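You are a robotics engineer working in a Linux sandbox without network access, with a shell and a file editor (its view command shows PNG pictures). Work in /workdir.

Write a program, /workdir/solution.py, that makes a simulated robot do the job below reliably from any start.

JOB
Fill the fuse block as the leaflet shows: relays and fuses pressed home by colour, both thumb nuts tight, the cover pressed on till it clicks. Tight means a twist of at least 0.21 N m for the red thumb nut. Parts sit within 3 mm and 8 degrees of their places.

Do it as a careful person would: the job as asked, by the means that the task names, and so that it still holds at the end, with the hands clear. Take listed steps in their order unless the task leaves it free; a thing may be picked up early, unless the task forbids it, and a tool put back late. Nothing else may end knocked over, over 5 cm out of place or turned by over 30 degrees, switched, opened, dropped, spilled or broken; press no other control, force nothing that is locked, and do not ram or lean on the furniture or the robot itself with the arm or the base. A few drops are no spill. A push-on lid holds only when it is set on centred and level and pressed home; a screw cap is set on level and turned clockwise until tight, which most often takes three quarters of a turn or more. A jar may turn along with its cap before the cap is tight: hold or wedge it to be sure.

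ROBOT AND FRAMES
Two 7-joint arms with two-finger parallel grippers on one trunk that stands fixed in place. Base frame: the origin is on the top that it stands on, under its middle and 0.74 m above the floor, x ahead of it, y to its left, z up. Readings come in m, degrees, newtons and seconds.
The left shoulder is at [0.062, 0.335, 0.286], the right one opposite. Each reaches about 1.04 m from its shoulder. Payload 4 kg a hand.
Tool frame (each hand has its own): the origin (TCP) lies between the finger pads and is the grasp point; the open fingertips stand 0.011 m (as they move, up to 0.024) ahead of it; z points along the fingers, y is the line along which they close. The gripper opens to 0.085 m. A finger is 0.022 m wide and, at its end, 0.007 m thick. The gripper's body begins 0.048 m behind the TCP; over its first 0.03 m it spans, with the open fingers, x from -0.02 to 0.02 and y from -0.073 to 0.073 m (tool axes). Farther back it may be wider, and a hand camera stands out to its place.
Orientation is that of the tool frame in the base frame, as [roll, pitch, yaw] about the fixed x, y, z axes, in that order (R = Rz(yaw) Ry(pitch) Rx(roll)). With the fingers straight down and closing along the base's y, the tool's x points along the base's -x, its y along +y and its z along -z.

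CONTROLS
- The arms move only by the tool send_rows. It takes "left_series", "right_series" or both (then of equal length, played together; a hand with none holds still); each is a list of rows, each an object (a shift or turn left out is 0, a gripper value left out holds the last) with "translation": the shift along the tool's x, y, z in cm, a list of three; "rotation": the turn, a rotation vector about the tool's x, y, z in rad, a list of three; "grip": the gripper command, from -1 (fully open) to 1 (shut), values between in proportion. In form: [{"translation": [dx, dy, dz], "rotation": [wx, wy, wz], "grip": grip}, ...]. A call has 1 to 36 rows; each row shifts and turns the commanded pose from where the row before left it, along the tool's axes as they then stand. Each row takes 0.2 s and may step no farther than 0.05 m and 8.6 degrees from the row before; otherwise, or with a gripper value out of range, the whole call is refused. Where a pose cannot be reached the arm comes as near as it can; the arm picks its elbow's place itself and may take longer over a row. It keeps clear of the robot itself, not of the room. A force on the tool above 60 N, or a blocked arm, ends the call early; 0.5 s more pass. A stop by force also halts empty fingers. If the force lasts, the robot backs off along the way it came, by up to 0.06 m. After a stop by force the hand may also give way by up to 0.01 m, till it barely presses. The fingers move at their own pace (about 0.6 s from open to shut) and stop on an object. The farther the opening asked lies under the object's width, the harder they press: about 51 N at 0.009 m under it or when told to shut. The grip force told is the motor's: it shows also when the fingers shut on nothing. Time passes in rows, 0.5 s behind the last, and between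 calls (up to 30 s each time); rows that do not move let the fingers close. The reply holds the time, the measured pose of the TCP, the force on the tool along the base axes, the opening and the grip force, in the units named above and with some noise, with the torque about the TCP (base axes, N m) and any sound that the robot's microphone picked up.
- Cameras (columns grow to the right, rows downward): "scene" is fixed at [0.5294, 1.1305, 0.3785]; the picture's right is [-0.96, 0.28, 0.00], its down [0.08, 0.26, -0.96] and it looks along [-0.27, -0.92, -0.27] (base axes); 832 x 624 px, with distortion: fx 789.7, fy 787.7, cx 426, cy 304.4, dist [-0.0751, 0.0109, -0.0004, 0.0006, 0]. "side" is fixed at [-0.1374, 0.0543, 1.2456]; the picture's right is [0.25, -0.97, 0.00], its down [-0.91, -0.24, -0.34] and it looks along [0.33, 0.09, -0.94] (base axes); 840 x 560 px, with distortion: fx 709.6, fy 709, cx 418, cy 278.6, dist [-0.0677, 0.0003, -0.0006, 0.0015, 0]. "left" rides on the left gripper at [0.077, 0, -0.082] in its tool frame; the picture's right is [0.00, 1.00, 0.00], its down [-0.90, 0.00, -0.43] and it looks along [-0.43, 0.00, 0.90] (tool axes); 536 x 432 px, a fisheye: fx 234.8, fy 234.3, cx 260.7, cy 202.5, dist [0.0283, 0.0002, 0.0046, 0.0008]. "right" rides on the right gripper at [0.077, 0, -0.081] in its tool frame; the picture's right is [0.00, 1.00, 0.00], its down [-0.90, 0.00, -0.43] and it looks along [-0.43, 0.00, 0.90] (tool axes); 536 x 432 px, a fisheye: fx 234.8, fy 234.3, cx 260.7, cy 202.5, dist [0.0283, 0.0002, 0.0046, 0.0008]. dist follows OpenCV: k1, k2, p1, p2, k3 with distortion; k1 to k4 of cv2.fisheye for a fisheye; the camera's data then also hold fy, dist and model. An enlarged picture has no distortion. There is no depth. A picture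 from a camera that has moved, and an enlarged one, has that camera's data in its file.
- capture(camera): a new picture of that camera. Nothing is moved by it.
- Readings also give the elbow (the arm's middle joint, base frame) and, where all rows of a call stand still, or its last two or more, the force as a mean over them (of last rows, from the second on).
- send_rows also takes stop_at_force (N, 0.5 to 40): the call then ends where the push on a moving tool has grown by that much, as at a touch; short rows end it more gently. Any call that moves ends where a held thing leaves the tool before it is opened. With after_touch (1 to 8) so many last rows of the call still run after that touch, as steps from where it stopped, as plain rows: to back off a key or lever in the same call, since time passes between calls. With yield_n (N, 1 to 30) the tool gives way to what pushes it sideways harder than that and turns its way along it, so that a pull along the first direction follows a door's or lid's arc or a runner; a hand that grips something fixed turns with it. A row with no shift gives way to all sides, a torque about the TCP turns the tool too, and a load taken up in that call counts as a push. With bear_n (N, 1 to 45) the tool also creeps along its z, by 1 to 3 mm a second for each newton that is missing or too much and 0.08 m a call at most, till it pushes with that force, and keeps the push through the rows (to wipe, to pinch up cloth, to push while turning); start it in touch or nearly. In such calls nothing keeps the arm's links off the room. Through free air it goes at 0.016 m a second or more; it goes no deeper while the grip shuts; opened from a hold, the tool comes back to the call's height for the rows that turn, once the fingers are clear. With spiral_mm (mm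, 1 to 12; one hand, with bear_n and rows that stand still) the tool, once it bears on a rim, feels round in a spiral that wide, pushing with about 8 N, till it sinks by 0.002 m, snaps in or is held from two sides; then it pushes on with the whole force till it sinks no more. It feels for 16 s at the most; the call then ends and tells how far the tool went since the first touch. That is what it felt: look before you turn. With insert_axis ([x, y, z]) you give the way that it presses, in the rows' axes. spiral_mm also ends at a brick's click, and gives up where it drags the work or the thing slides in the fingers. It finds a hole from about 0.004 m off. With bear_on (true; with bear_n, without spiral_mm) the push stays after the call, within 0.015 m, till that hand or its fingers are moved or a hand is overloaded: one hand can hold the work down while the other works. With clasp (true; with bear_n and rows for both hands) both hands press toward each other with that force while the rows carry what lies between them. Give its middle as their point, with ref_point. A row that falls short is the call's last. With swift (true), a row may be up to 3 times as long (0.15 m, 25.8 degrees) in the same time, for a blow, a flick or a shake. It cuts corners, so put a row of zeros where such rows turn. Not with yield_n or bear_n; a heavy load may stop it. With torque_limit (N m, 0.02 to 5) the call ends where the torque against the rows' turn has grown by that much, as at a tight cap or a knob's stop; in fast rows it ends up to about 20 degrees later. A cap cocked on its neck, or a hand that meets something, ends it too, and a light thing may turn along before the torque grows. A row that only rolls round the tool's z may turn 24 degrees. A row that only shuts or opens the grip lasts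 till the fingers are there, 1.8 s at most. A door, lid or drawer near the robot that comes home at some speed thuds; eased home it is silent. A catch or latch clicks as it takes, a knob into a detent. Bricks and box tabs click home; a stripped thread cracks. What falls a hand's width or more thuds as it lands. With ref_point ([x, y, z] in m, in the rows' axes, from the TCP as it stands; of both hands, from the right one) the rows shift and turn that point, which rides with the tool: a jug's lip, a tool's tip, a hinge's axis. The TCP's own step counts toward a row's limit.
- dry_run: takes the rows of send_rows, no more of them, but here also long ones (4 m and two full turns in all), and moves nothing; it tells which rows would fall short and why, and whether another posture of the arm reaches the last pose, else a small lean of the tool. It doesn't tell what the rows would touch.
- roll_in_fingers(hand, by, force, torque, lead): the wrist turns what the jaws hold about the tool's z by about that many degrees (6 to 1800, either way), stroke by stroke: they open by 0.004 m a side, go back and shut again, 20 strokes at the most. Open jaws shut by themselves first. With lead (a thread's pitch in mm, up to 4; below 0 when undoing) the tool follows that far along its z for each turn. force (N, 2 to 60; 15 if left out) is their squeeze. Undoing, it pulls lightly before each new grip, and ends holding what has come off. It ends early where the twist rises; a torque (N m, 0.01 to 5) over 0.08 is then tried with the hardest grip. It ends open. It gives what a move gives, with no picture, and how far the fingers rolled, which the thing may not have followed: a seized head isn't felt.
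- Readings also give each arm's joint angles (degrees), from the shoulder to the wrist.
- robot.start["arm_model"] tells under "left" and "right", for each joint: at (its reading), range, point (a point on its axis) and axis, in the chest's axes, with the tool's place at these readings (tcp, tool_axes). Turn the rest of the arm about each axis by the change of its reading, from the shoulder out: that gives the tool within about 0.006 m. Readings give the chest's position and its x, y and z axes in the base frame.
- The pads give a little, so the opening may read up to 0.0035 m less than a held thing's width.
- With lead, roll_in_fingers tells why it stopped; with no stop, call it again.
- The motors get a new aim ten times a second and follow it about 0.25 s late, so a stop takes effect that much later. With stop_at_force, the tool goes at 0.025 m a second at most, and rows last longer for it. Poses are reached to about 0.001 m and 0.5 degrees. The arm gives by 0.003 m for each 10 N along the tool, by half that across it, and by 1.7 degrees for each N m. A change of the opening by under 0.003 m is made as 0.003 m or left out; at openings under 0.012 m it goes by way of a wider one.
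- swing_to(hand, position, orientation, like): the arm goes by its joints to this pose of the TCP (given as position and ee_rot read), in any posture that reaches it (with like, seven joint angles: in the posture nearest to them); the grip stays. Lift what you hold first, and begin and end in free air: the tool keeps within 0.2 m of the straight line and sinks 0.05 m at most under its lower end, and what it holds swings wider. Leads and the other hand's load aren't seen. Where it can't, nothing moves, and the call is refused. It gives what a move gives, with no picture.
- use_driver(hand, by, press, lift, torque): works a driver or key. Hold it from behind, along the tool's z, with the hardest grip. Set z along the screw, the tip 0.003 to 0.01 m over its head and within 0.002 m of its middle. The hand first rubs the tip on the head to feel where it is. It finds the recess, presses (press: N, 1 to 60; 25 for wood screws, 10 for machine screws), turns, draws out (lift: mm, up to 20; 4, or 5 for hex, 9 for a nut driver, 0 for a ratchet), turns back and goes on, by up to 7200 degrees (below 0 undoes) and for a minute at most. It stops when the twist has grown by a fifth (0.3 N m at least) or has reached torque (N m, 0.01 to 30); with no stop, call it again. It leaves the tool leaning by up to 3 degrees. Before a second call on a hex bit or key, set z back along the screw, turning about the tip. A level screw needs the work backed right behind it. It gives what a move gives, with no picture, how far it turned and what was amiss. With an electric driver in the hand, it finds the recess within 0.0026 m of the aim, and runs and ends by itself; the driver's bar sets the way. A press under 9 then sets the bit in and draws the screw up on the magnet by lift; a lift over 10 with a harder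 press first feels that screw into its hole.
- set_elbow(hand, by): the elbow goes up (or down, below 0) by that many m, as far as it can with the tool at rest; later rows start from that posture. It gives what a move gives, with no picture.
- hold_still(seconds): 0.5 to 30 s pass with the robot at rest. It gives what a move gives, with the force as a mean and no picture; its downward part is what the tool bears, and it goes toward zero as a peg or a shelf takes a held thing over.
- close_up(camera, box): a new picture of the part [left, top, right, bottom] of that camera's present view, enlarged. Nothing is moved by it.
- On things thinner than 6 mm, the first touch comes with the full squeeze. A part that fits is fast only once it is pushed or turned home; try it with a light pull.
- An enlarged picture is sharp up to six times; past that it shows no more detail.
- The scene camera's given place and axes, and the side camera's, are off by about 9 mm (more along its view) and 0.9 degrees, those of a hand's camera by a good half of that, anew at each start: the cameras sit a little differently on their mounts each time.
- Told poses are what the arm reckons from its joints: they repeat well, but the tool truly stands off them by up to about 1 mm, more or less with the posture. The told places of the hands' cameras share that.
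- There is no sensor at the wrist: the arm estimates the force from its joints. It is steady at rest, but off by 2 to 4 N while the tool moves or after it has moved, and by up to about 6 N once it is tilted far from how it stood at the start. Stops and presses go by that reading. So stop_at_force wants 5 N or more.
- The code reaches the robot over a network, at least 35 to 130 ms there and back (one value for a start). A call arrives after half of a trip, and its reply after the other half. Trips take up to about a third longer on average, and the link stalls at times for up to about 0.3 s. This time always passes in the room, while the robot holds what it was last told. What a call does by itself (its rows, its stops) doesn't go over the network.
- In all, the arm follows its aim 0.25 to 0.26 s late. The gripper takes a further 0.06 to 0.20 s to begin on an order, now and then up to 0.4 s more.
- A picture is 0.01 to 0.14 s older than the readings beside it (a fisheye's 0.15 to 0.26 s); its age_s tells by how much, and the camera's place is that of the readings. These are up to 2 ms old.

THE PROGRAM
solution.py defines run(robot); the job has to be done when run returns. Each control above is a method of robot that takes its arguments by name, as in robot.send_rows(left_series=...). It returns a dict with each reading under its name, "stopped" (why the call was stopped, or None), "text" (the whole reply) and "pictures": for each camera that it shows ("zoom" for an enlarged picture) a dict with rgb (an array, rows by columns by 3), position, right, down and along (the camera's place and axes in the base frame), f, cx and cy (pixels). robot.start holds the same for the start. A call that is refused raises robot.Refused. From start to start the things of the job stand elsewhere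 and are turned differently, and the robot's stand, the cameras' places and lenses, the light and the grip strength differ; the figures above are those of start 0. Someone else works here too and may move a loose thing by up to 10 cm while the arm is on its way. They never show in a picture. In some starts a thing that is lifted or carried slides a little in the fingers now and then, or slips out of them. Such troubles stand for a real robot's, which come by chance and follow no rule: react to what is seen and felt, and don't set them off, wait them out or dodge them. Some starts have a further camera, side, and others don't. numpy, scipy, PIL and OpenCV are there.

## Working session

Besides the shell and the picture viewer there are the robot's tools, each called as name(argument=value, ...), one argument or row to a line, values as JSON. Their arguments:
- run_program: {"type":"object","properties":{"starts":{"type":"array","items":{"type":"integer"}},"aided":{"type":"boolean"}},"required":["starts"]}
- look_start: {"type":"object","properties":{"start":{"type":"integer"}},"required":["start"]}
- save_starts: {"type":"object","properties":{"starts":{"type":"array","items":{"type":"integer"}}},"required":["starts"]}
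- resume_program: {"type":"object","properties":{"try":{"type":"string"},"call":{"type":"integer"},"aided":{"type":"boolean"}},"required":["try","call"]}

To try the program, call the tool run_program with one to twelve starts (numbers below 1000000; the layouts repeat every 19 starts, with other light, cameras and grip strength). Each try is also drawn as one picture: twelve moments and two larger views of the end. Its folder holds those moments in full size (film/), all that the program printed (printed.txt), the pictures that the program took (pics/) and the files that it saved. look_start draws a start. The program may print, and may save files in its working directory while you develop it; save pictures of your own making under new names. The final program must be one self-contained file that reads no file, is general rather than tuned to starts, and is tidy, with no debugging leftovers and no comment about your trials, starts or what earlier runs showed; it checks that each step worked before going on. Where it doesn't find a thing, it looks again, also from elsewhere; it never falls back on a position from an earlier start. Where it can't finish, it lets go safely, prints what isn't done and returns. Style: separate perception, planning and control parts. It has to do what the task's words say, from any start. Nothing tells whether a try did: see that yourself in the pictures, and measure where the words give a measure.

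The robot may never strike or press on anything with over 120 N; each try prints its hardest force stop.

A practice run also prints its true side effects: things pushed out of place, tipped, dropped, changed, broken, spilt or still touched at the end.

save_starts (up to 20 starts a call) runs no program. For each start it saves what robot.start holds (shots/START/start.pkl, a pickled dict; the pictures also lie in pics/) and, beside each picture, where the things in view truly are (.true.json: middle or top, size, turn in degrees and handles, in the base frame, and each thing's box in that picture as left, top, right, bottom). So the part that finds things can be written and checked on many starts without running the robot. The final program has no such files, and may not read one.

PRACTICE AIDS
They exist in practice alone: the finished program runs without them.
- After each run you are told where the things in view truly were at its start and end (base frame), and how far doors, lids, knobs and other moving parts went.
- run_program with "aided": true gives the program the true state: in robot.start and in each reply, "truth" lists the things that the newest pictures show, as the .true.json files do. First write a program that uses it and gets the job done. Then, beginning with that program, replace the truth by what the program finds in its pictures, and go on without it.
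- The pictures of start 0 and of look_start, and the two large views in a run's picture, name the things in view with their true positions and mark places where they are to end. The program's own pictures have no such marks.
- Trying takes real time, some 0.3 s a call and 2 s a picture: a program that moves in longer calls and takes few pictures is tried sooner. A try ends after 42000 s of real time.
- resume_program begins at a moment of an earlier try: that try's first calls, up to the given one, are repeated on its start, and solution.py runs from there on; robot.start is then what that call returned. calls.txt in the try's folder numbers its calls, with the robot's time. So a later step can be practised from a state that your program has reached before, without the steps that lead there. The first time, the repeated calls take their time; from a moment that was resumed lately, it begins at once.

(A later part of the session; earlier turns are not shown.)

View /workdir/v/scene2.png

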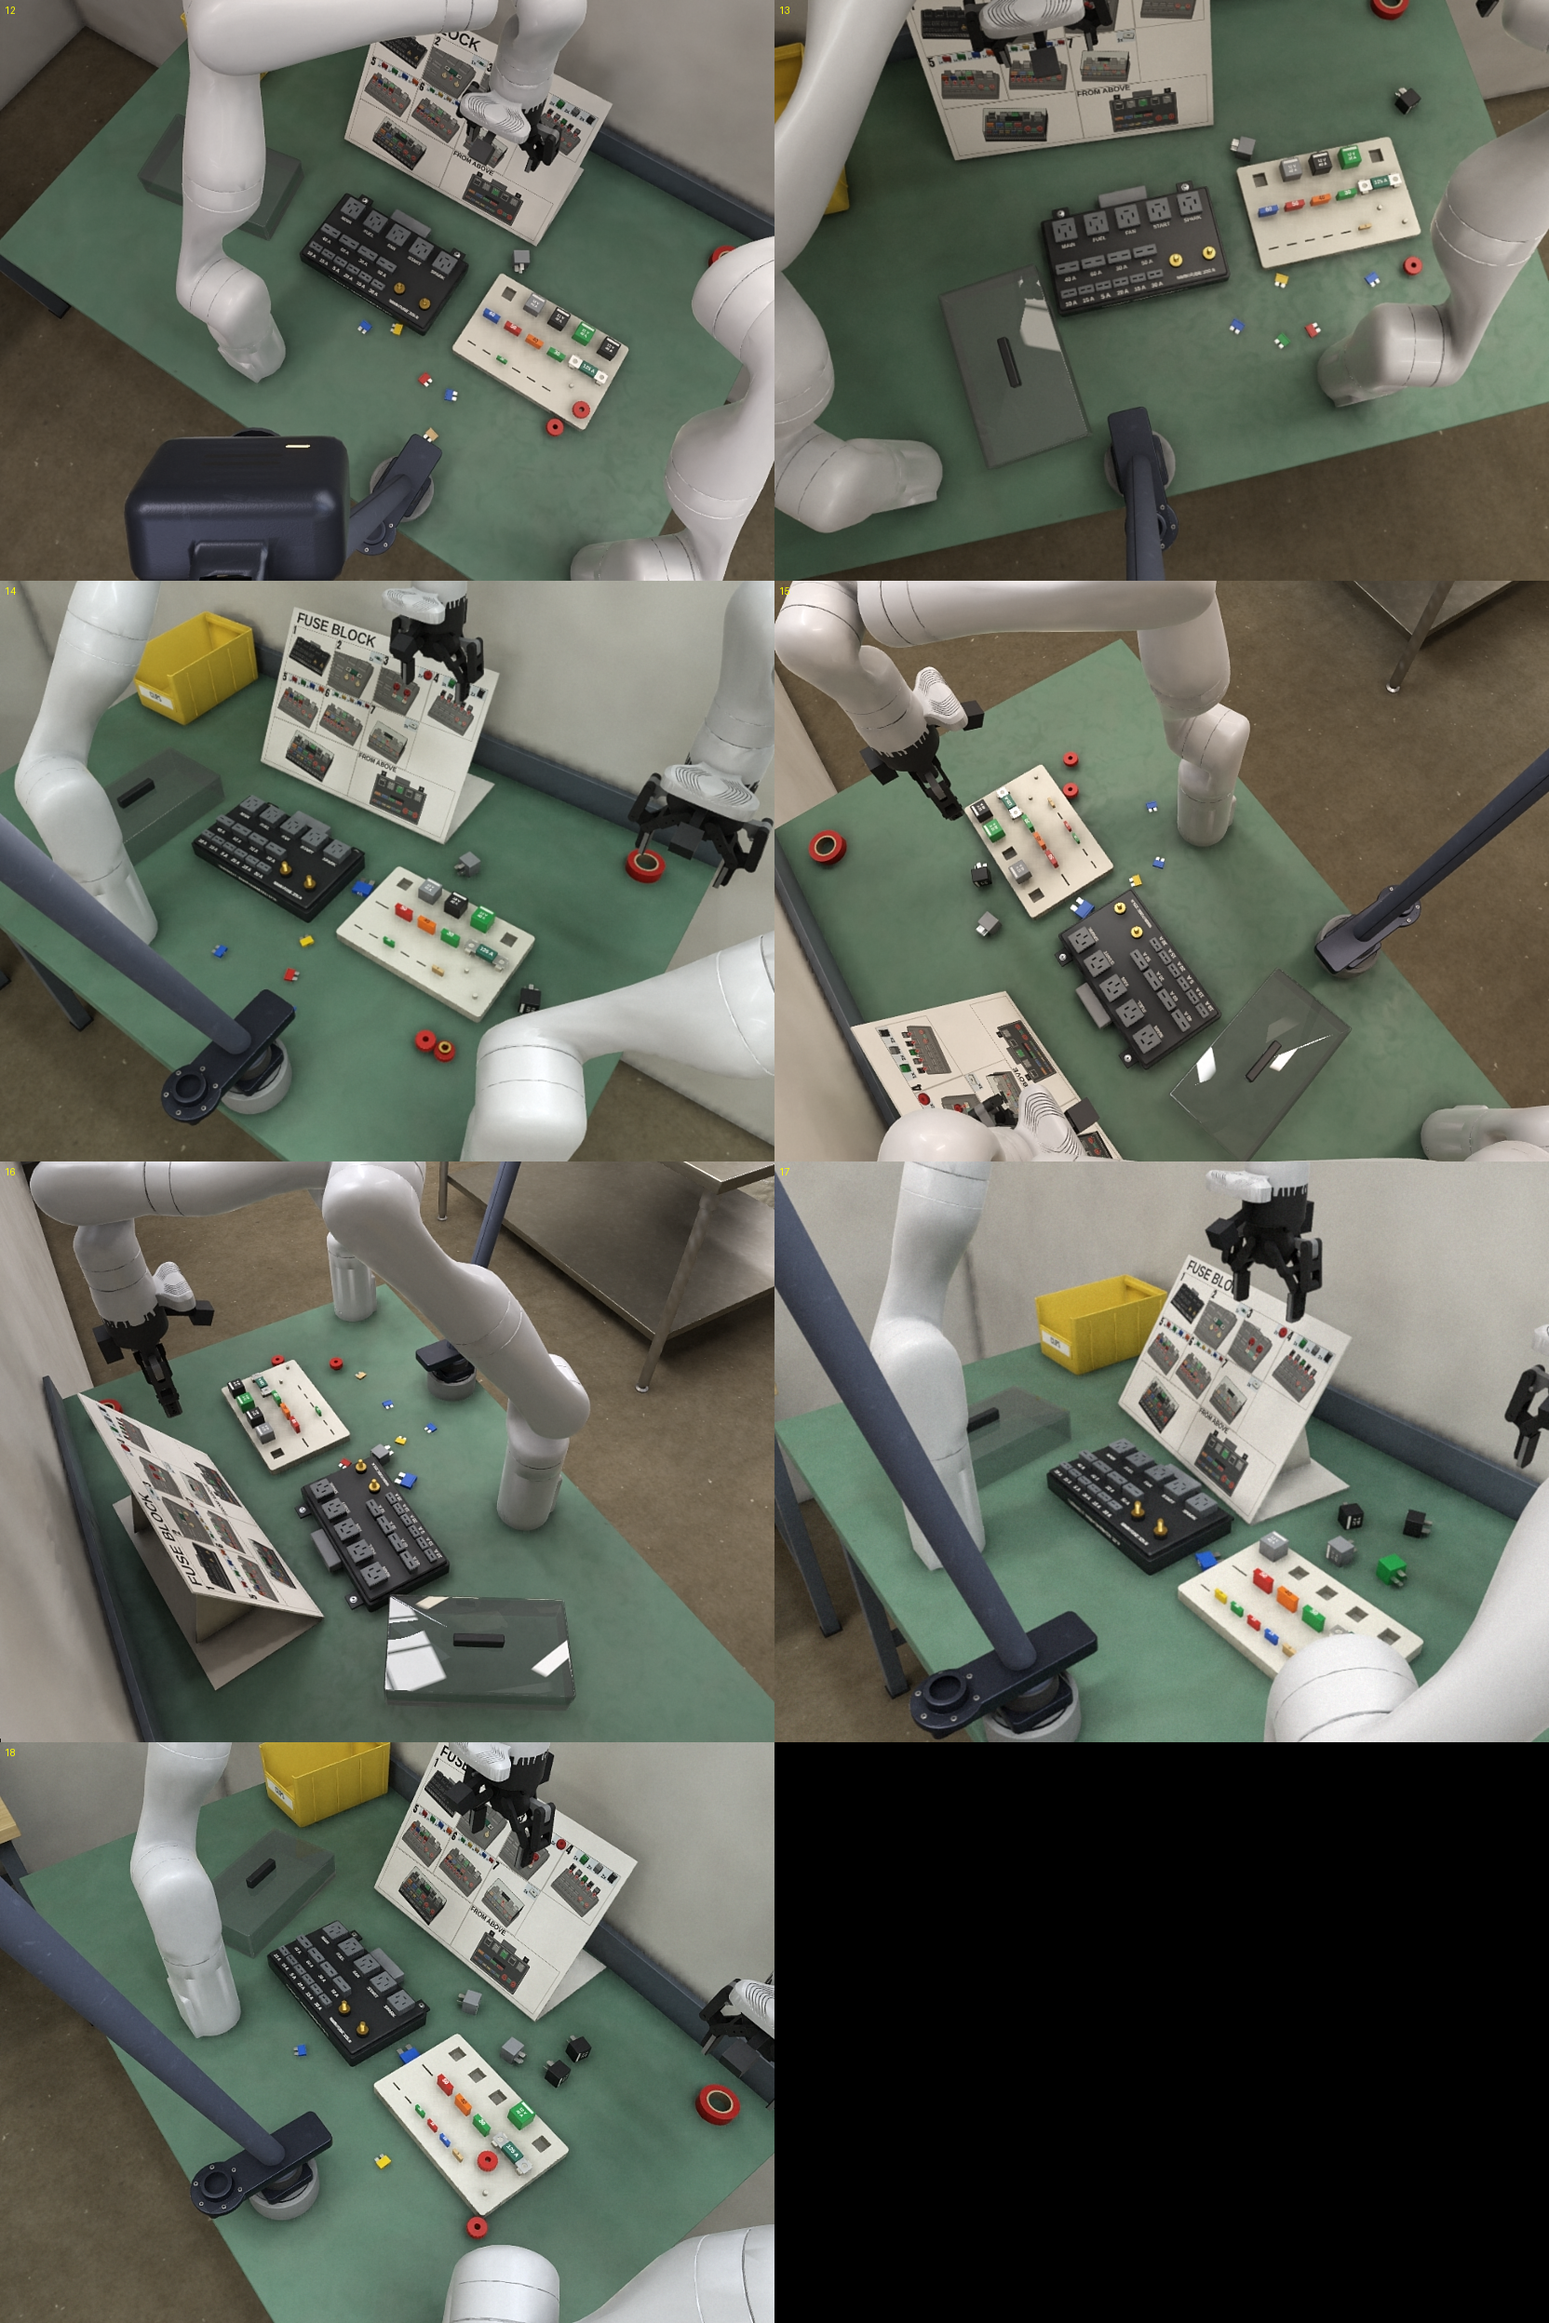

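```bash
cd /workdir; cat > base.py <<'E'
import numpy as np, cv2, pickle, time
from scipy.spatial.transform import Rotation as Rot
def rpy(r): return Rot.from_euler('xyz', r, degrees=True).as_matrix()
def to_rpy(R): return [float(v) for v in Rot.from_matrix(R).as_euler('xyz', degrees=True)]
def Rz(d): return Rot.from_euler('z', d, degrees=True).as_matrix()
def Ry(d): return Rot.from_euler('y', d, degrees=True).as_matrix()
def Rx(d): return Rot.from_euler('x', d, degrees=True).as_matrix()
DOWN = np.diag([-1., 1., -1.])
class Ex:
    def __init__(s, robot):
        s.r = robot; s.last = robot.start; s.n=0
    def pose(s, h):
        return np.array(s.last[h+'_position']), rpy(s.last[h+'_ee_rot'])
    def rows(s, p0, R0, p1, R1, step=0.04, ang=8.0, grip=None):
        rv = Rot.from_matrix(R0.T @ R1).as_rotvec()
        n = int(max(1, np.ceil(np.linalg.norm(p1-p0)/step), np.ceil(np.degrees(np.linalg.norm(rv))/ang)))
        out = []; R = R0
        for i in range(n):
            row = {'translation': [float(v) for v in R.T @ (p1-p0)/n*100], 'rotation': [float(v) for v in rv/n]}
            if grip is not None: row['grip'] = grip
            out.append(row); R = R @ Rot.from_rotvec(rv/n).as_matrix()
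        return out
    def send(s, h, rows, **k):
        for i in range(0, len(rows), 36):
            s.last = s.r.send_rows(**{h+'_series': rows[i:i+36]}, **k)
            if s.last['stopped']: print('STOP', s.last['stopped']); break
        return s.last
    def go(s, h, p, R=None, step=0.04, ang=8.0, grip=None, **k):
        p0, R0 = s.pose(h)
        if R is None: R = R0
        s.send(h, s.rows(p0, R0, np.array(p, float), R, step, ang, grip), **k)
        p1, R1 = s.pose(h)
        print('go', h, np.round(p,4), 'err', np.round((p1-p)*1000,1), 'ang %.2f' % np.degrees(np.linalg.norm(Rot.from_matrix(R1.T@R).as_rotvec())), 'F', s.last[h+'_force'], 'open', s.last[h+'_opening'], 'j', s.last[h+'_joint angles'])
        return s.last
    def grip(s, h, g, n=1):
        s.send(h, [{'grip': g}]*n)
        print('grip', h, g, s.last[h+'_opening'], s.last[h+'_gripper_force'])
    def cap(s, c):
        s.last = s.r.capture(camera=c); return s.last['pictures'][c]
    def zoom(s, c, box):
        r = s.r.close_up(camera=c, box=[int(v) for v in box]); s.last = r
        return r['pictures']['zoom']
E
cat base.py > solution.py; cat >> solution.py <<'E'
def run(robot):
    e = Ex(robot)
    r = robot.close_up(camera='scene', box=[270, 20, 550, 300]); print(r['text']); print({k:(v if k!='rgb' else v.shape) for k,v in r['pictures']['zoom'].items()})
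    r = e.go('left', [0.42, 0.20, 0.28], DOWN @ Ry(-35)); print(r['text']); print(list(r['pictures']))
    r = robot.capture(camera='left'); print(r['text'])
    r = robot.close_up(camera='left', box=[0, 0, 536, 432]); print({k:(v if k!='rgb' else v.shape) for k,v in r['pictures']['zoom'].items()})
    r = robot.close_up(camera='left', box=[130, 40, 400, 250]); print({k:(v if k!='rgb' else v.shape) for k,v in r['pictures']['zoom'].items()})
    e.go('left', [0.36, 0.25, 0.17], DOWN)
    e.cap('left')
    r = robot.close_up(camera='left', box=[130, 20, 400, 230]); print({k:(v if k!='rgb' else v.shape) for k,v in r['pictures']['zoom'].items()})
    e.go('left', [0.38, -0.08, 0.17], DOWN)
    e.cap('left')
    r = robot.close_up(camera='left', box=[130, 20, 400, 230]); print({k:(v if k!='rgb' else v.shape) for k,v in r['pictures']['zoom'].items()})
    r = robot.dry_run(left_series=[{'translation':[20,0,10]}]); print(r['text']); print({k:v for k,v in r.items() if k not in ('text','pictures')})
    print(dir(robot))
E
```

```text
(no output)
```

run_program(
  starts=[14],
  aided=true,
)

```text
start 14: the program crashed; ended at 4 s after 8 calls; force stops 0; side effects: none; picture: runs/003_start14/film.png
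truly, at the start (base frame, m): main fuse middle [0.333, -0.156, 0.028], turned -90.0 degrees; black plug-in relay middle [0.383, -0.072, 0.025], turned -90.0 degrees; grey plug-in relay middle [0.476, -0.036, 0.014], turned 162.0 degrees; green plug-in relay middle [0.383, -0.12, 0.025], turned -90.0 degrees; black plug-in relay middle [0.311, -0.241, 0.014], turned 24.0 degrees; grey plug-in relay middle [0.383, -0.024, 0.025], turned -90.0 degrees; orange maxi fuse middle [0.325, -0.056, 0.023], turned -90.0 degrees; blue maxi fuse middle [0.348, 0.082, 0.004], turned -77.0 degrees; green maxi fuse middle [0.325, -0.098, 0.023], turned -90.0 degrees; red maxi fuse middle [0.325, -0.014, 0.023], turned -90.0 degrees; red blade fuse middle [0.15, 0.065, 0.002], turned -156.0 degrees; blue blade fuse middle [0.118, 0.185, 0.002], turned 9.0 degrees; beige blade fuse middle [0.269, -0.113, 0.021], turned -90.0 degrees; yellow blade fuse middle [0.211, 0.09, 0.002], turned -25.0 degrees; blue blade fuse middle [0.099, 0.027, 0.002], turned 31.0 degrees; green blade fuse middle [0.269, -0.026, 0.021], turned -90.0 degrees
truly, at the end (base frame, m): main fuse middle [0.333, -0.156, 0.028], turned -90.0 degrees; black plug-in relay middle [0.383, -0.072, 0.025], turned -90.0 degrees; grey plug-in relay middle [0.476, -0.036, 0.014], turned 162.0 degrees; green plug-in relay middle [0.383, -0.12, 0.025], turned -90.0 degrees; black plug-in relay middle [0.311, -0.241, 0.014], turned 24.0 degrees; grey plug-in relay middle [0.383, -0.024, 0.025], turned -90.0 degrees; orange maxi fuse middle [0.325, -0.056, 0.023], turned -90.0 degrees; blue maxi fuse middle [0.348, 0.082, 0.004], turned -77.0 degrees; green maxi fuse middle [0.325, -0.098, 0.023], turned -90.0 degrees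; red maxi fuse middle [0.325, -0.014, 0.023], turned -90.0 degrees; red blade fuse middle [0.15, 0.065, 0.002], turned -156.0 degrees; blue blade fuse middle [0.118, 0.185, 0.002], turned 9.0 degrees; beige blade fuse middle [0.269, -0.113, 0.021], turned -90.0 degrees; yellow blade fuse middle [0.211, 0.09, 0.002], turned -25.0 degrees; blue blade fuse middle [0.099, 0.027, 0.002], turned 31.0 degrees; green blade fuse middle [0.269, -0.026, 0.021], turned -90.0 degrees
.7, 'age_s': 0.105, 'rgb': (627, 832, 3)}
go left [0.42 0.2  0.28] err [-1.  -0.2  0. ] ang 0.22 F [1.5, 0.2, 0.9] open 0.0851 j [6.4, -5.4, -26.2, 127.9, 32.5, 30.7, 122.5]
t: 1.7
left_position: [0.419, 0.1998, 0.28]
left_ee_rot: [-179.9, 35.2, -179.9]
left_force: [1.5, 0.2, 0.9]
left_wrist_torque: [-0.06, 0.07, -0.04]
left_opening: 0.0851
left_gripper_force: 0.0
left_joint angles: [6.4, -5.4, -26.2, 127.9, 32.5, 30.7, 122.5]
left_elbow: [0.0181, 0.3411, 0.7041]
right_position: [0.422, -0.3429, 0.2688]
right_ee_rot: [180.0, 0.0, -180.0]
right_force: [0.1, 0.3, -0.8]
right_wrist_torque: [-0.04, 0.02, -0.01]
right_opening: 0.0851
right_gripper_force: 0.0
right_joint angles: [119.6, -44.4, 79.4, 104.5, 43.5, 86.9, 132.7]
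right_elbow: [0.2121, -0.5771, 0.5907]
left joints allow a turn about the tool's z of: [50.0, -360.0]
chest position: [-0.0001, 0.0, 0.2858]
chest axes: [[1.0, 0.0001, 0.0], [-0.0001, 1.0, 0.0], [0.0, 0.0, 1.0]]
[]
taken
{'position': array([0.3086, 0.2005, 0.302 ]), 'right': array([-7.0e-04,  1.0e+00, -1.4e-03]), 'down': array([0.4921, 0.0015, 0.8705]), 'along': array([ 8.705e-01, -1.000e-04, -4.921e-01]), 'f': 125.0, 'cx': 267.8, 'cy': 267.8, 'age_s': 0.212, 'rgb': (536, 536, 3)}
{'position': array([0.3088, 0.2004, 0.3023]), 'right': array([-7.0e-04,  1.0e+00, -1.2e-03]), 'down': array([0.4922, 0.0013, 0.8705]), 'along': array([ 0.8705, -0.    , -0.4922]), 'f': 347.3, 'cx': 256.9, 'cy': 390.8, 'age_s': 0.205, 'rgb': (536, 536, 3)}
go left [0.36 0.25 0.17] err [ 1.   0.2 -0.2] ang 0.14 F [-1.9, 0.8, -0.2] open 0.0851 j [0.7, 12.7, -16.4, 121.7, 4.9, 46.3, 160.0]
{'position': array([0.2838, 0.2508, 0.2515]), 'right': array([ 2.5e-03,  1.0e+00, -1.0e-04]), 'down': array([ 0.9043, -0.0022,  0.4268]), 'along': array([ 0.4268, -0.0013, -0.9043]), 'f': 328.8, 'cx': 256.8, 'cy': 429.4, 'age_s': 0.216, 'rgb': (536, 536, 3)}
Traceback (most recent call last):
  File "solution.py", line 53, in run
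    e.go('left', [0.38, -0.08, 0.17], DOWN)
    ~~~~^^^^^^^^^^^^^^^^^^^^^^^^^^^^^^^^^^^
  File "solution.py", line 29, in go
    p0, R0 = s.pose(h)
             ~~~~~~^^^
  File "solution.py", line 13, in pose
    return np.array(s.last[h+'_position']), rpy(s.last[h+'_ee_rot'])
                    ~~~~~~^^^^^^^^^^^^^^^
KeyError: 'left_position'
```

```bash
cd /workdir; ls -R runs/003_start14; cat runs/003_start14/calls.txt; head -5 runs/003_start14/printed.txt; cat runs/003_start14/pics/*zoom*.json | head -c 3000
```

```text
runs/003_start14:
calls.txt
film
film.png
pics
printed.txt
solution.py

runs/003_start14/film:
00_0s.png
01_0s.png
02_0s.png
03_0s.png
04_0s.png
05_0s.png
06_4s.png
07_4s.png
08_4s.png
09_4s.png
10_4s.png
11_4s.png

runs/003_start14/pics:
000_left.json
000_left.png
000_right.json
000_right.png
000_scene.json
000_scene.png
000_side.json
000_side.png
001_zoom.json
001_zoom.png
003_left.json
003_left.png
004_zoom.json
004_zoom.png
005_zoom.json
005_zoom.png
007_left.json
007_left.png
008_zoom.json
008_zoom.png
1 0.1 s close_up
2 1.7 s send_rows
3 1.8 s capture
4 1.8 s close_up
5 1.9 s close_up
6 3.4 s send_rows
7 3.5 s capture
8 3.5 s close_up
2.20 times; it has an f, cx and cy of its own
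{'position': array([-0.1902, -0.3773,  0.8408]), 'right': array([ 0.5902, -0.8073,  0.    ]), 'down': array([-0.5977, -0.4369, -0.6722]), 'along': array([ 0.5426,  0.3967, -0.7404]), 'f': 1573.7, 'cx': 452.2, 'cy': 636.7, 'age_s': 0.105, 'rgb': (627, 832, 3)}
go left [0.42 0.2  0.28] err [-1.  -0.2  0. ] ang 0.22 F [1.5, 0.2, 0.9] open 0.0851 j [6.4, -5.4, -26.2, 127.9, 32.5, 30.7, 122.5]
t: 1.7
left_position: [0.419, 0.1998, 0.28]
{"position": [-0.1902, -0.3773, 0.8408], "right": [0.5902, -0.8073, 0.0], "down": [-0.5977, -0.4369, -0.6722], "along": [0.5426, 0.3967, -0.7404], "f": 1573.7, "cx": 452.2, "cy": 636.7, "age_s": 0.105}{"position": [0.3086, 0.2005, 0.302], "right": [-0.0007, 1.0, -0.0014], "down": [0.4921, 0.0015, 0.8705], "along": [0.8705, -0.0001, -0.4921], "f": 125.0, "cx": 267.8, "cy": 267.8, "age_s": 0.212}{"position": [0.3088, 0.2004, 0.3023], "right": [-0.0007, 1.0, -0.0012], "down": [0.4922, 0.0013, 0.8705], "along": [0.8705, -0.0, -0.4922], "f": 347.3, "cx": 256.9, "cy": 390.8, "age_s": 0.205}{"position": [0.2838, 0.2508, 0.2515], "right": [0.0025, 1.0, -0.0001], "down": [0.9043, -0.0022, 0.4268], "along": [0.4268, -0.0013, -0.9043], "f": 328.8, "cx": 256.8, "cy": 429.4, "age_s": 0.216}
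```

View /workdir/runs/003_start14/pics/001_zoom.png

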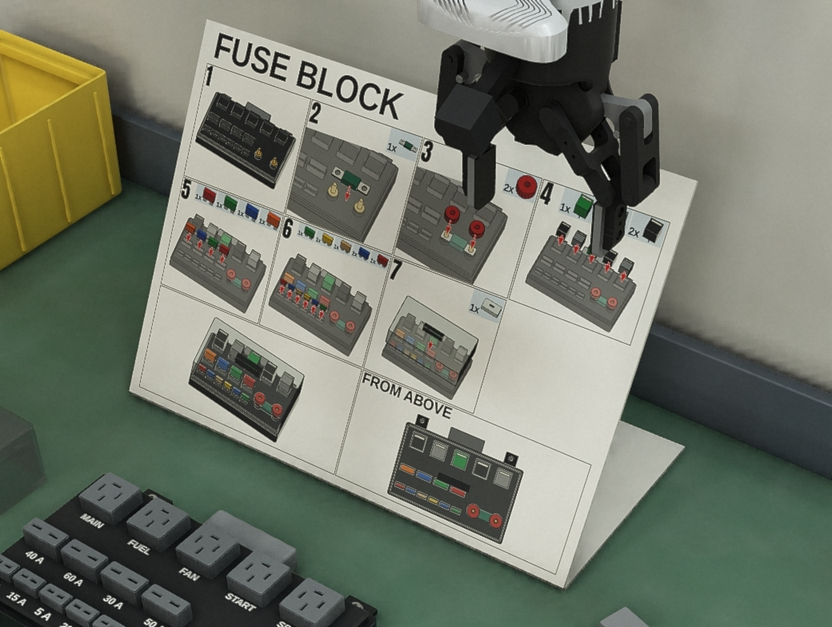

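View /workdir/runs/003_start14/pics/005_zoom.png

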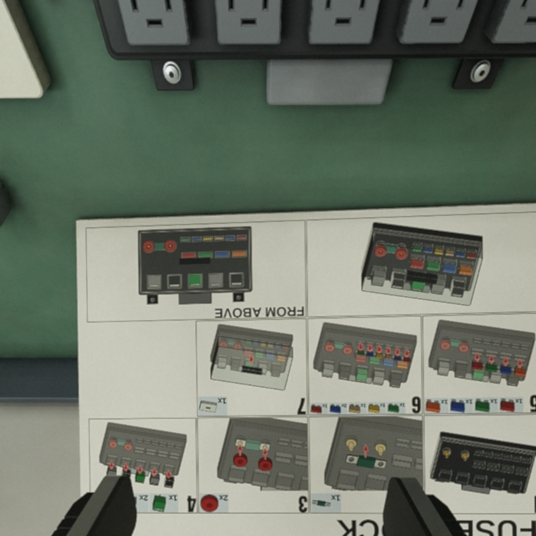

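View /workdir/runs/003_start14/pics/007_left.png

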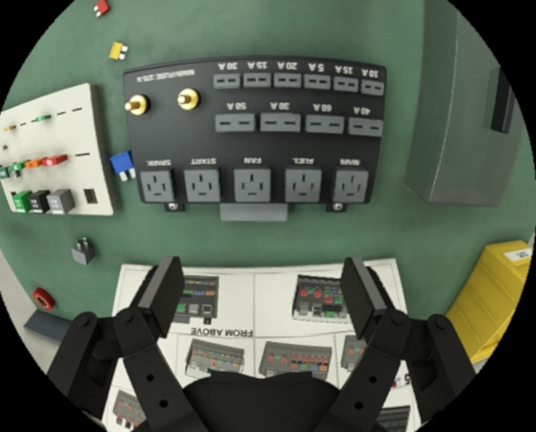

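View /workdir/runs/003_start14/pics/008_zoom.png

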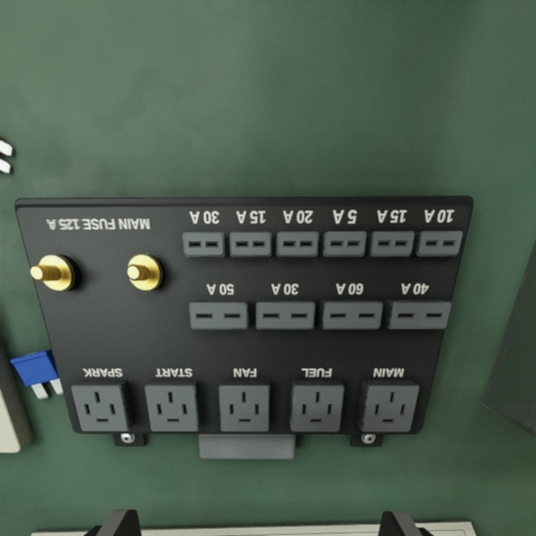

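```bash
cd /workdir; python3 - <<'E'
s=open('base.py').read()
s=s.replace("s.last = s.r.capture(camera=c); return s.last['pictures'][c]","return s.r.capture(camera=c)['pictures'][c]")
s=s.replace("r = s.r.close_up(camera=c, box=[int(v) for v in box]); s.last = r","r = s.r.close_up(camera=c, box=[int(v) for v in box]); print(r['text'])")
s+='''    def campose(s, h):
        p, R = s.pose(h)
        cam = s.r.start['pictures'][h]
        p0 = np.array(s.r.start[h+'_position']); R0 = rpy(s.r.start[h+'_ee_rot'])
        A = np.array([cam['right'], cam['down'], cam['along']]).T
        return p + R @ R0.T @ (cam['position']-p0), R @ R0.T @ A, cam
    def pix(s, h, P):
        c, A, cam = s.campose(h)
        v = (np.array(P)-c) @ A
        r = np.hypot(v[0], v[1]); th = np.arctan2(r, v[2]); k = cam['dist']
        d = th*(1+k[0]*th**2+k[1]*th**4+k[2]*th**6+k[3]*th**8)
        return np.array([cam['cx']+cam['f']*d*v[0]/r, cam['cy']+cam['fy']*d*v[1]/r])
    def zoom_at(s, h, P, half=45):
        u = s.pix(h, P)
        return s.zoom(h, [max(0,u[0]-half), max(0,u[1]-half), min(535,u[0]+half), min(431,u[1]+half)])
'''
open('base.py','w').write(s)
E
cat base.py > solution.py; cat >> solution.py <<'E'
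def run(robot):
    e = Ex(robot)
    e.go('left', [0.42, 0.20, 0.28], DOWN @ Ry(-35))
    e.go('left', [0.47, 0.20, 0.20], DOWN @ Ry(-25))
    e.cap('left')
    e.zoom('left', [150,90,260,200])
    e.zoom('left', [150,170,260,280])
    e.zoom('left', [260,170,370,280])
    e.go('left', [0.36, 0.35, 0.25], DOWN)
    e.go('left', [0.36, 0.45, 0.17], DOWN)
    e.cap('left')
    e.zoom('left', [130, 0, 400, 230])
    e.go('right', [0.38, -0.07, 0.10], DOWN)
    e.cap('right')
    e.zoom_at('right', [0.383,-0.072,0.04], 70)
    e.zoom_at('right', [0.325,-0.056,0.04], 70)
    e.zoom_at('right', [0.333,-0.156,0.03], 60)
    e.go('right', [0.476, -0.036, 0.08], DOWN)
    e.zoom_at('right', [0.476,-0.036,0.014], 45)
    e.go('right', [0.311, -0.241, 0.08], DOWN)
    e.zoom_at('right', [0.311,-0.241,0.014], 45)
    e.go('right', [0.22, -0.15, 0.08], DOWN)
    e.cap('right')
    e.zoom('right', [160, 70, 360, 250])
    e.go('right', [0.211, 0.09, 0.08], DOWN)
    e.zoom_at('right', [0.211,0.09,0.002], 35)
    e.go('right', [0.348, 0.082, 0.09], DOWN)
    e.zoom_at('right', [0.348,0.082,0.002], 45)
E
```

```text
(no output)
```

run_program(
  starts=[14],
)

```text
start 14: the program ran to its end; ended at 17 s after 26 calls; force stops 0; side effects: none; picture: runs/004_start14/film.png
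truly, at the start (base frame, m): main fuse middle [0.333, -0.156, 0.028], turned -90.0 degrees; black plug-in relay middle [0.383, -0.072, 0.025], turned -90.0 degrees; grey plug-in relay middle [0.476, -0.036, 0.014], turned 162.0 degrees; green plug-in relay middle [0.383, -0.12, 0.025], turned -90.0 degrees; black plug-in relay middle [0.311, -0.241, 0.014], turned 24.0 degrees; grey plug-in relay middle [0.383, -0.024, 0.025], turned -90.0 degrees; orange maxi fuse middle [0.325, -0.056, 0.023], turned -90.0 degrees; blue maxi fuse middle [0.348, 0.082, 0.004], turned -77.0 degrees; green maxi fuse middle [0.325, -0.098, 0.023], turned -90.0 degrees; red maxi fuse middle [0.325, -0.014, 0.023], turned -90.0 degrees; red blade fuse middle [0.15, 0.065, 0.002], turned -156.0 degrees; blue blade fuse middle [0.118, 0.185, 0.002], turned 9.0 degrees; beige blade fuse middle [0.269, -0.113, 0.021], turned -90.0 degrees; yellow blade fuse middle [0.211, 0.09, 0.002], turned -25.0 degrees; blue blade fuse middle [0.099, 0.027, 0.002], turned 31.0 degrees; green blade fuse middle [0.269, -0.026, 0.021], turned -90.0 degrees
truly, at the end (base frame, m): main fuse middle [0.333, -0.156, 0.028], turned -90.0 degrees; black plug-in relay middle [0.383, -0.072, 0.025], turned -90.0 degrees; grey plug-in relay middle [0.476, -0.036, 0.014], turned 162.0 degrees; green plug-in relay middle [0.383, -0.12, 0.025], turned -90.0 degrees; black plug-in relay middle [0.311, -0.241, 0.014], turned 24.0 degrees; grey plug-in relay middle [0.383, -0.024, 0.025], turned -90.0 degrees; orange maxi fuse middle [0.325, -0.056, 0.023], turned -90.0 degrees; blue maxi fuse middle [0.348, 0.082, 0.004], turned -77.0 degrees; green maxi fuse middle [0.325, -0.098, 0.023], turned -90.0 degrees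; red maxi fuse middle [0.325, -0.014, 0.023], turned -90.0 degrees; red blade fuse middle [0.15, 0.065, 0.002], turned -156.0 degrees; blue blade fuse middle [0.118, 0.185, 0.002], turned 9.0 degrees; beige blade fuse middle [0.269, -0.113, 0.021], turned -90.0 degrees; yellow blade fuse middle [0.211, 0.09, 0.002], turned -25.0 degrees; blue blade fuse middle [0.099, 0.027, 0.002], turned 31.0 degrees; green blade fuse middle [0.269, -0.026, 0.021], turned -90.0 degrees
go left [0.42 0.2  0.28] err [-0.8  0.2  0. ] ang 0.14 F [1.5, -0.4, -0.5] open 0.0851 j [6.4, -5.4, -25.9, 127.6, 31.9, 30.9, 123.4]
go left [0.47 0.2  0.2 ] err [ 0.6 -0.8 -0.5] ang 0.14 F [2.4, 0.7, 0.2] open 0.0851 j [5.1, 12.9, -23.3, 122.0, 36.3, 28.0, 123.3]
4.16 times; it has an f, cx and cy of its own
4.37 times; it has an f, cx and cy of its own
4.38 times; it has an f, cx and cy of its own
go left [0.36 0.35 0.25] err [0.1 1.4 1. ] ang 0.17 F [0.6, 2.2, 0.2] open 0.0851 j [-58.1, 8.1, -59.3, 113.2, 7.7, 62.8, 175.5]
go left [0.36 0.45 0.17] err [-0.4 -0.9 -0.3] ang 0.33 F [1.1, 1.5, -1.5] open 0.0851 j [-70.4, 26.5, -64.7, 118.9, 29.9, 53.2, 169.1]
1.31 times; it has an f, cx and cy of its own
go right [ 0.38 -0.07  0.1 ] err [-0.5 -0.4 -0.4] ang 0.14 F [0.5, 0.6, 0.0] open 0.0851 j [174.4, -50.8, 110.3, 111.7, 56.2, 61.2, 90.1]
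3.55 times; it has an f, cx and cy of its own
3.24 times; it has an f, cx and cy of its own
2.94 times; it has an f, cx and cy of its own
go right [ 0.476 -0.036  0.08 ] err [ 0.5 -0.7 -0.1] ang 0.17 F [0.9, 1.0, -1.1] open 0.0851 j [175.3, -75.7, 91.7, 92.8, 75.6, 87.6, 92.4]
5.79 times; it has an f, cx and cy of its own
go right [ 0.311 -0.241  0.08 ] err [-0.5 -0.1  0.1] ang 0.33 F [0.8, -0.1, -0.1] open 0.0851 j [146.0, -70.3, 81.0, 139.2, 70.7, 80.8, 74.7]
5.79 times; it has an f, cx and cy of its own
go right [ 0.22 -0.15  0.08] err [-0.1  0.8 -0.3] ang 0.41 F [0.4, -0.2, 0.2] open 0.0851 j [173.3, -63.5, 84.7, 142.7, 68.9, 72.3, 45.9]
2.26 times; it has an f, cx and cy of its own
go right [0.211 0.09  0.08 ] err [  10.  -218.7    0.6] ang 0.46 F [0.8, 0.0, -1.6] open 0.0851 j [175.2, -52.2, 95.5, 140.5, 67.3, 58.2, 52.5]
3.03 times; it has an f, cx and cy of its own
go right [0.348 0.082 0.09 ] err [-123.8 -207.    -8.5] ang 0.51 F [0.5, -0.2, -0.6] open 0.0851 j [175.3, -52.5, 95.5, 139.5, 66.9, 58.7, 53.4]
2.73 times; it has an f, cx and cy of its own
```

```bash
cd /workdir; cat > mont.py <<'E'
import sys,glob
from PIL import Image, ImageDraw
out=sys.argv[1]; cols=int(sys.argv[2]); fs=sys.argv[3:]
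ims=[Image.open(f).convert('RGB') for f in fs]
w=max(i.size[0] for i in ims); h=max(i.size[1] for i in ims)
rows=(len(ims)+cols-1)//cols
M=Image.new('RGB',(w*cols,h*rows))
for j,(f,im) in enumerate(zip(fs,ims)):
    ImageDraw.Draw(im).text((3,3),f.split('/')[-1],fill='yellow')
    M.paste(im,((j%cols)*w,(j//cols)*h))
M.save(out)
E
ls runs/004_start14/pics/*.png; P=runs/004_start14/pics; python3 mont.py v/a.png 3 $P/004_zoom.png $P/005_zoom.png $P/006_zoom.png $P/009_left.png $P/010_zoom.png $P/012_right.png;  python3 mont.py v/b.png 3 $P/013_zoom.png $P/014_zoom.png $P/015_zoom.png $P/017_zoom.png $P/019_zoom.png $P/022_zoom.png
```

```text
runs/004_start14/pics/000_left.png
runs/004_start14/pics/000_right.png
runs/004_start14/pics/000_scene.png
runs/004_start14/pics/000_side.png
runs/004_start14/pics/003_left.png
runs/004_start14/pics/004_zoom.png
runs/004_start14/pics/005_zoom.png
runs/004_start14/pics/006_zoom.png
runs/004_start14/pics/010_left.png
runs/004_start14/pics/011_zoom.png
runs/004_start14/pics/013_right.png
runs/004_start14/pics/014_zoom.png
runs/004_start14/pics/015_zoom.png
runs/004_start14/pics/016_zoom.png
runs/004_start14/pics/019_zoom.png
runs/004_start14/pics/021_zoom.png
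runs/004_start14/pics/023_right.png
runs/004_start14/pics/024_zoom.png
runs/004_start14/pics/027_zoom.png
runs/004_start14/pics/029_zoom.pngTraceback (most recent call last):
  File "/workdir/mont.py", line 4, in <module>
    ims=[Image.open(f).convert('RGB') for f in fs]
         ~~~~~~~~~~^^^
    fp = builtins.open(filename, "rb")
FileNotFoundError: [Errno 2] No such file or directory: 'runs/004_start14/pics/009_left.png'
Traceback (most recent call last):
  File "/workdir/mont.py", line 4, in <module>
    ims=[Image.open(f).convert('RGB') for f in fs]
         ~~~~~~~~~~^^^
FileNotFoundError: [Errno 2] No such file or directory: 'runs/004_start14/pics/013_zoom.png'
```

View /workdir/v/a.png

```text
The path /workdir/v/a.png does not exist. Please provide a valid path.
```

View /workdir/v/b.png

```text
The path /workdir/v/b.png does not exist. Please provide a valid path.
```

```bash
cd /workdir; P=runs/004_start14/pics; python3 mont.py v/a.png 3 $P/004_zoom.png $P/005_zoom.png $P/006_zoom.png $P/010_left.png $P/011_zoom.png $P/013_right.png;  python3 mont.py v/b.png 3 $P/014_zoom.png $P/015_zoom.png $P/016_zoom.png $P/019_zoom.png $P/021_zoom.png $P/024_zoom.png
```

```text
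(no output)
```

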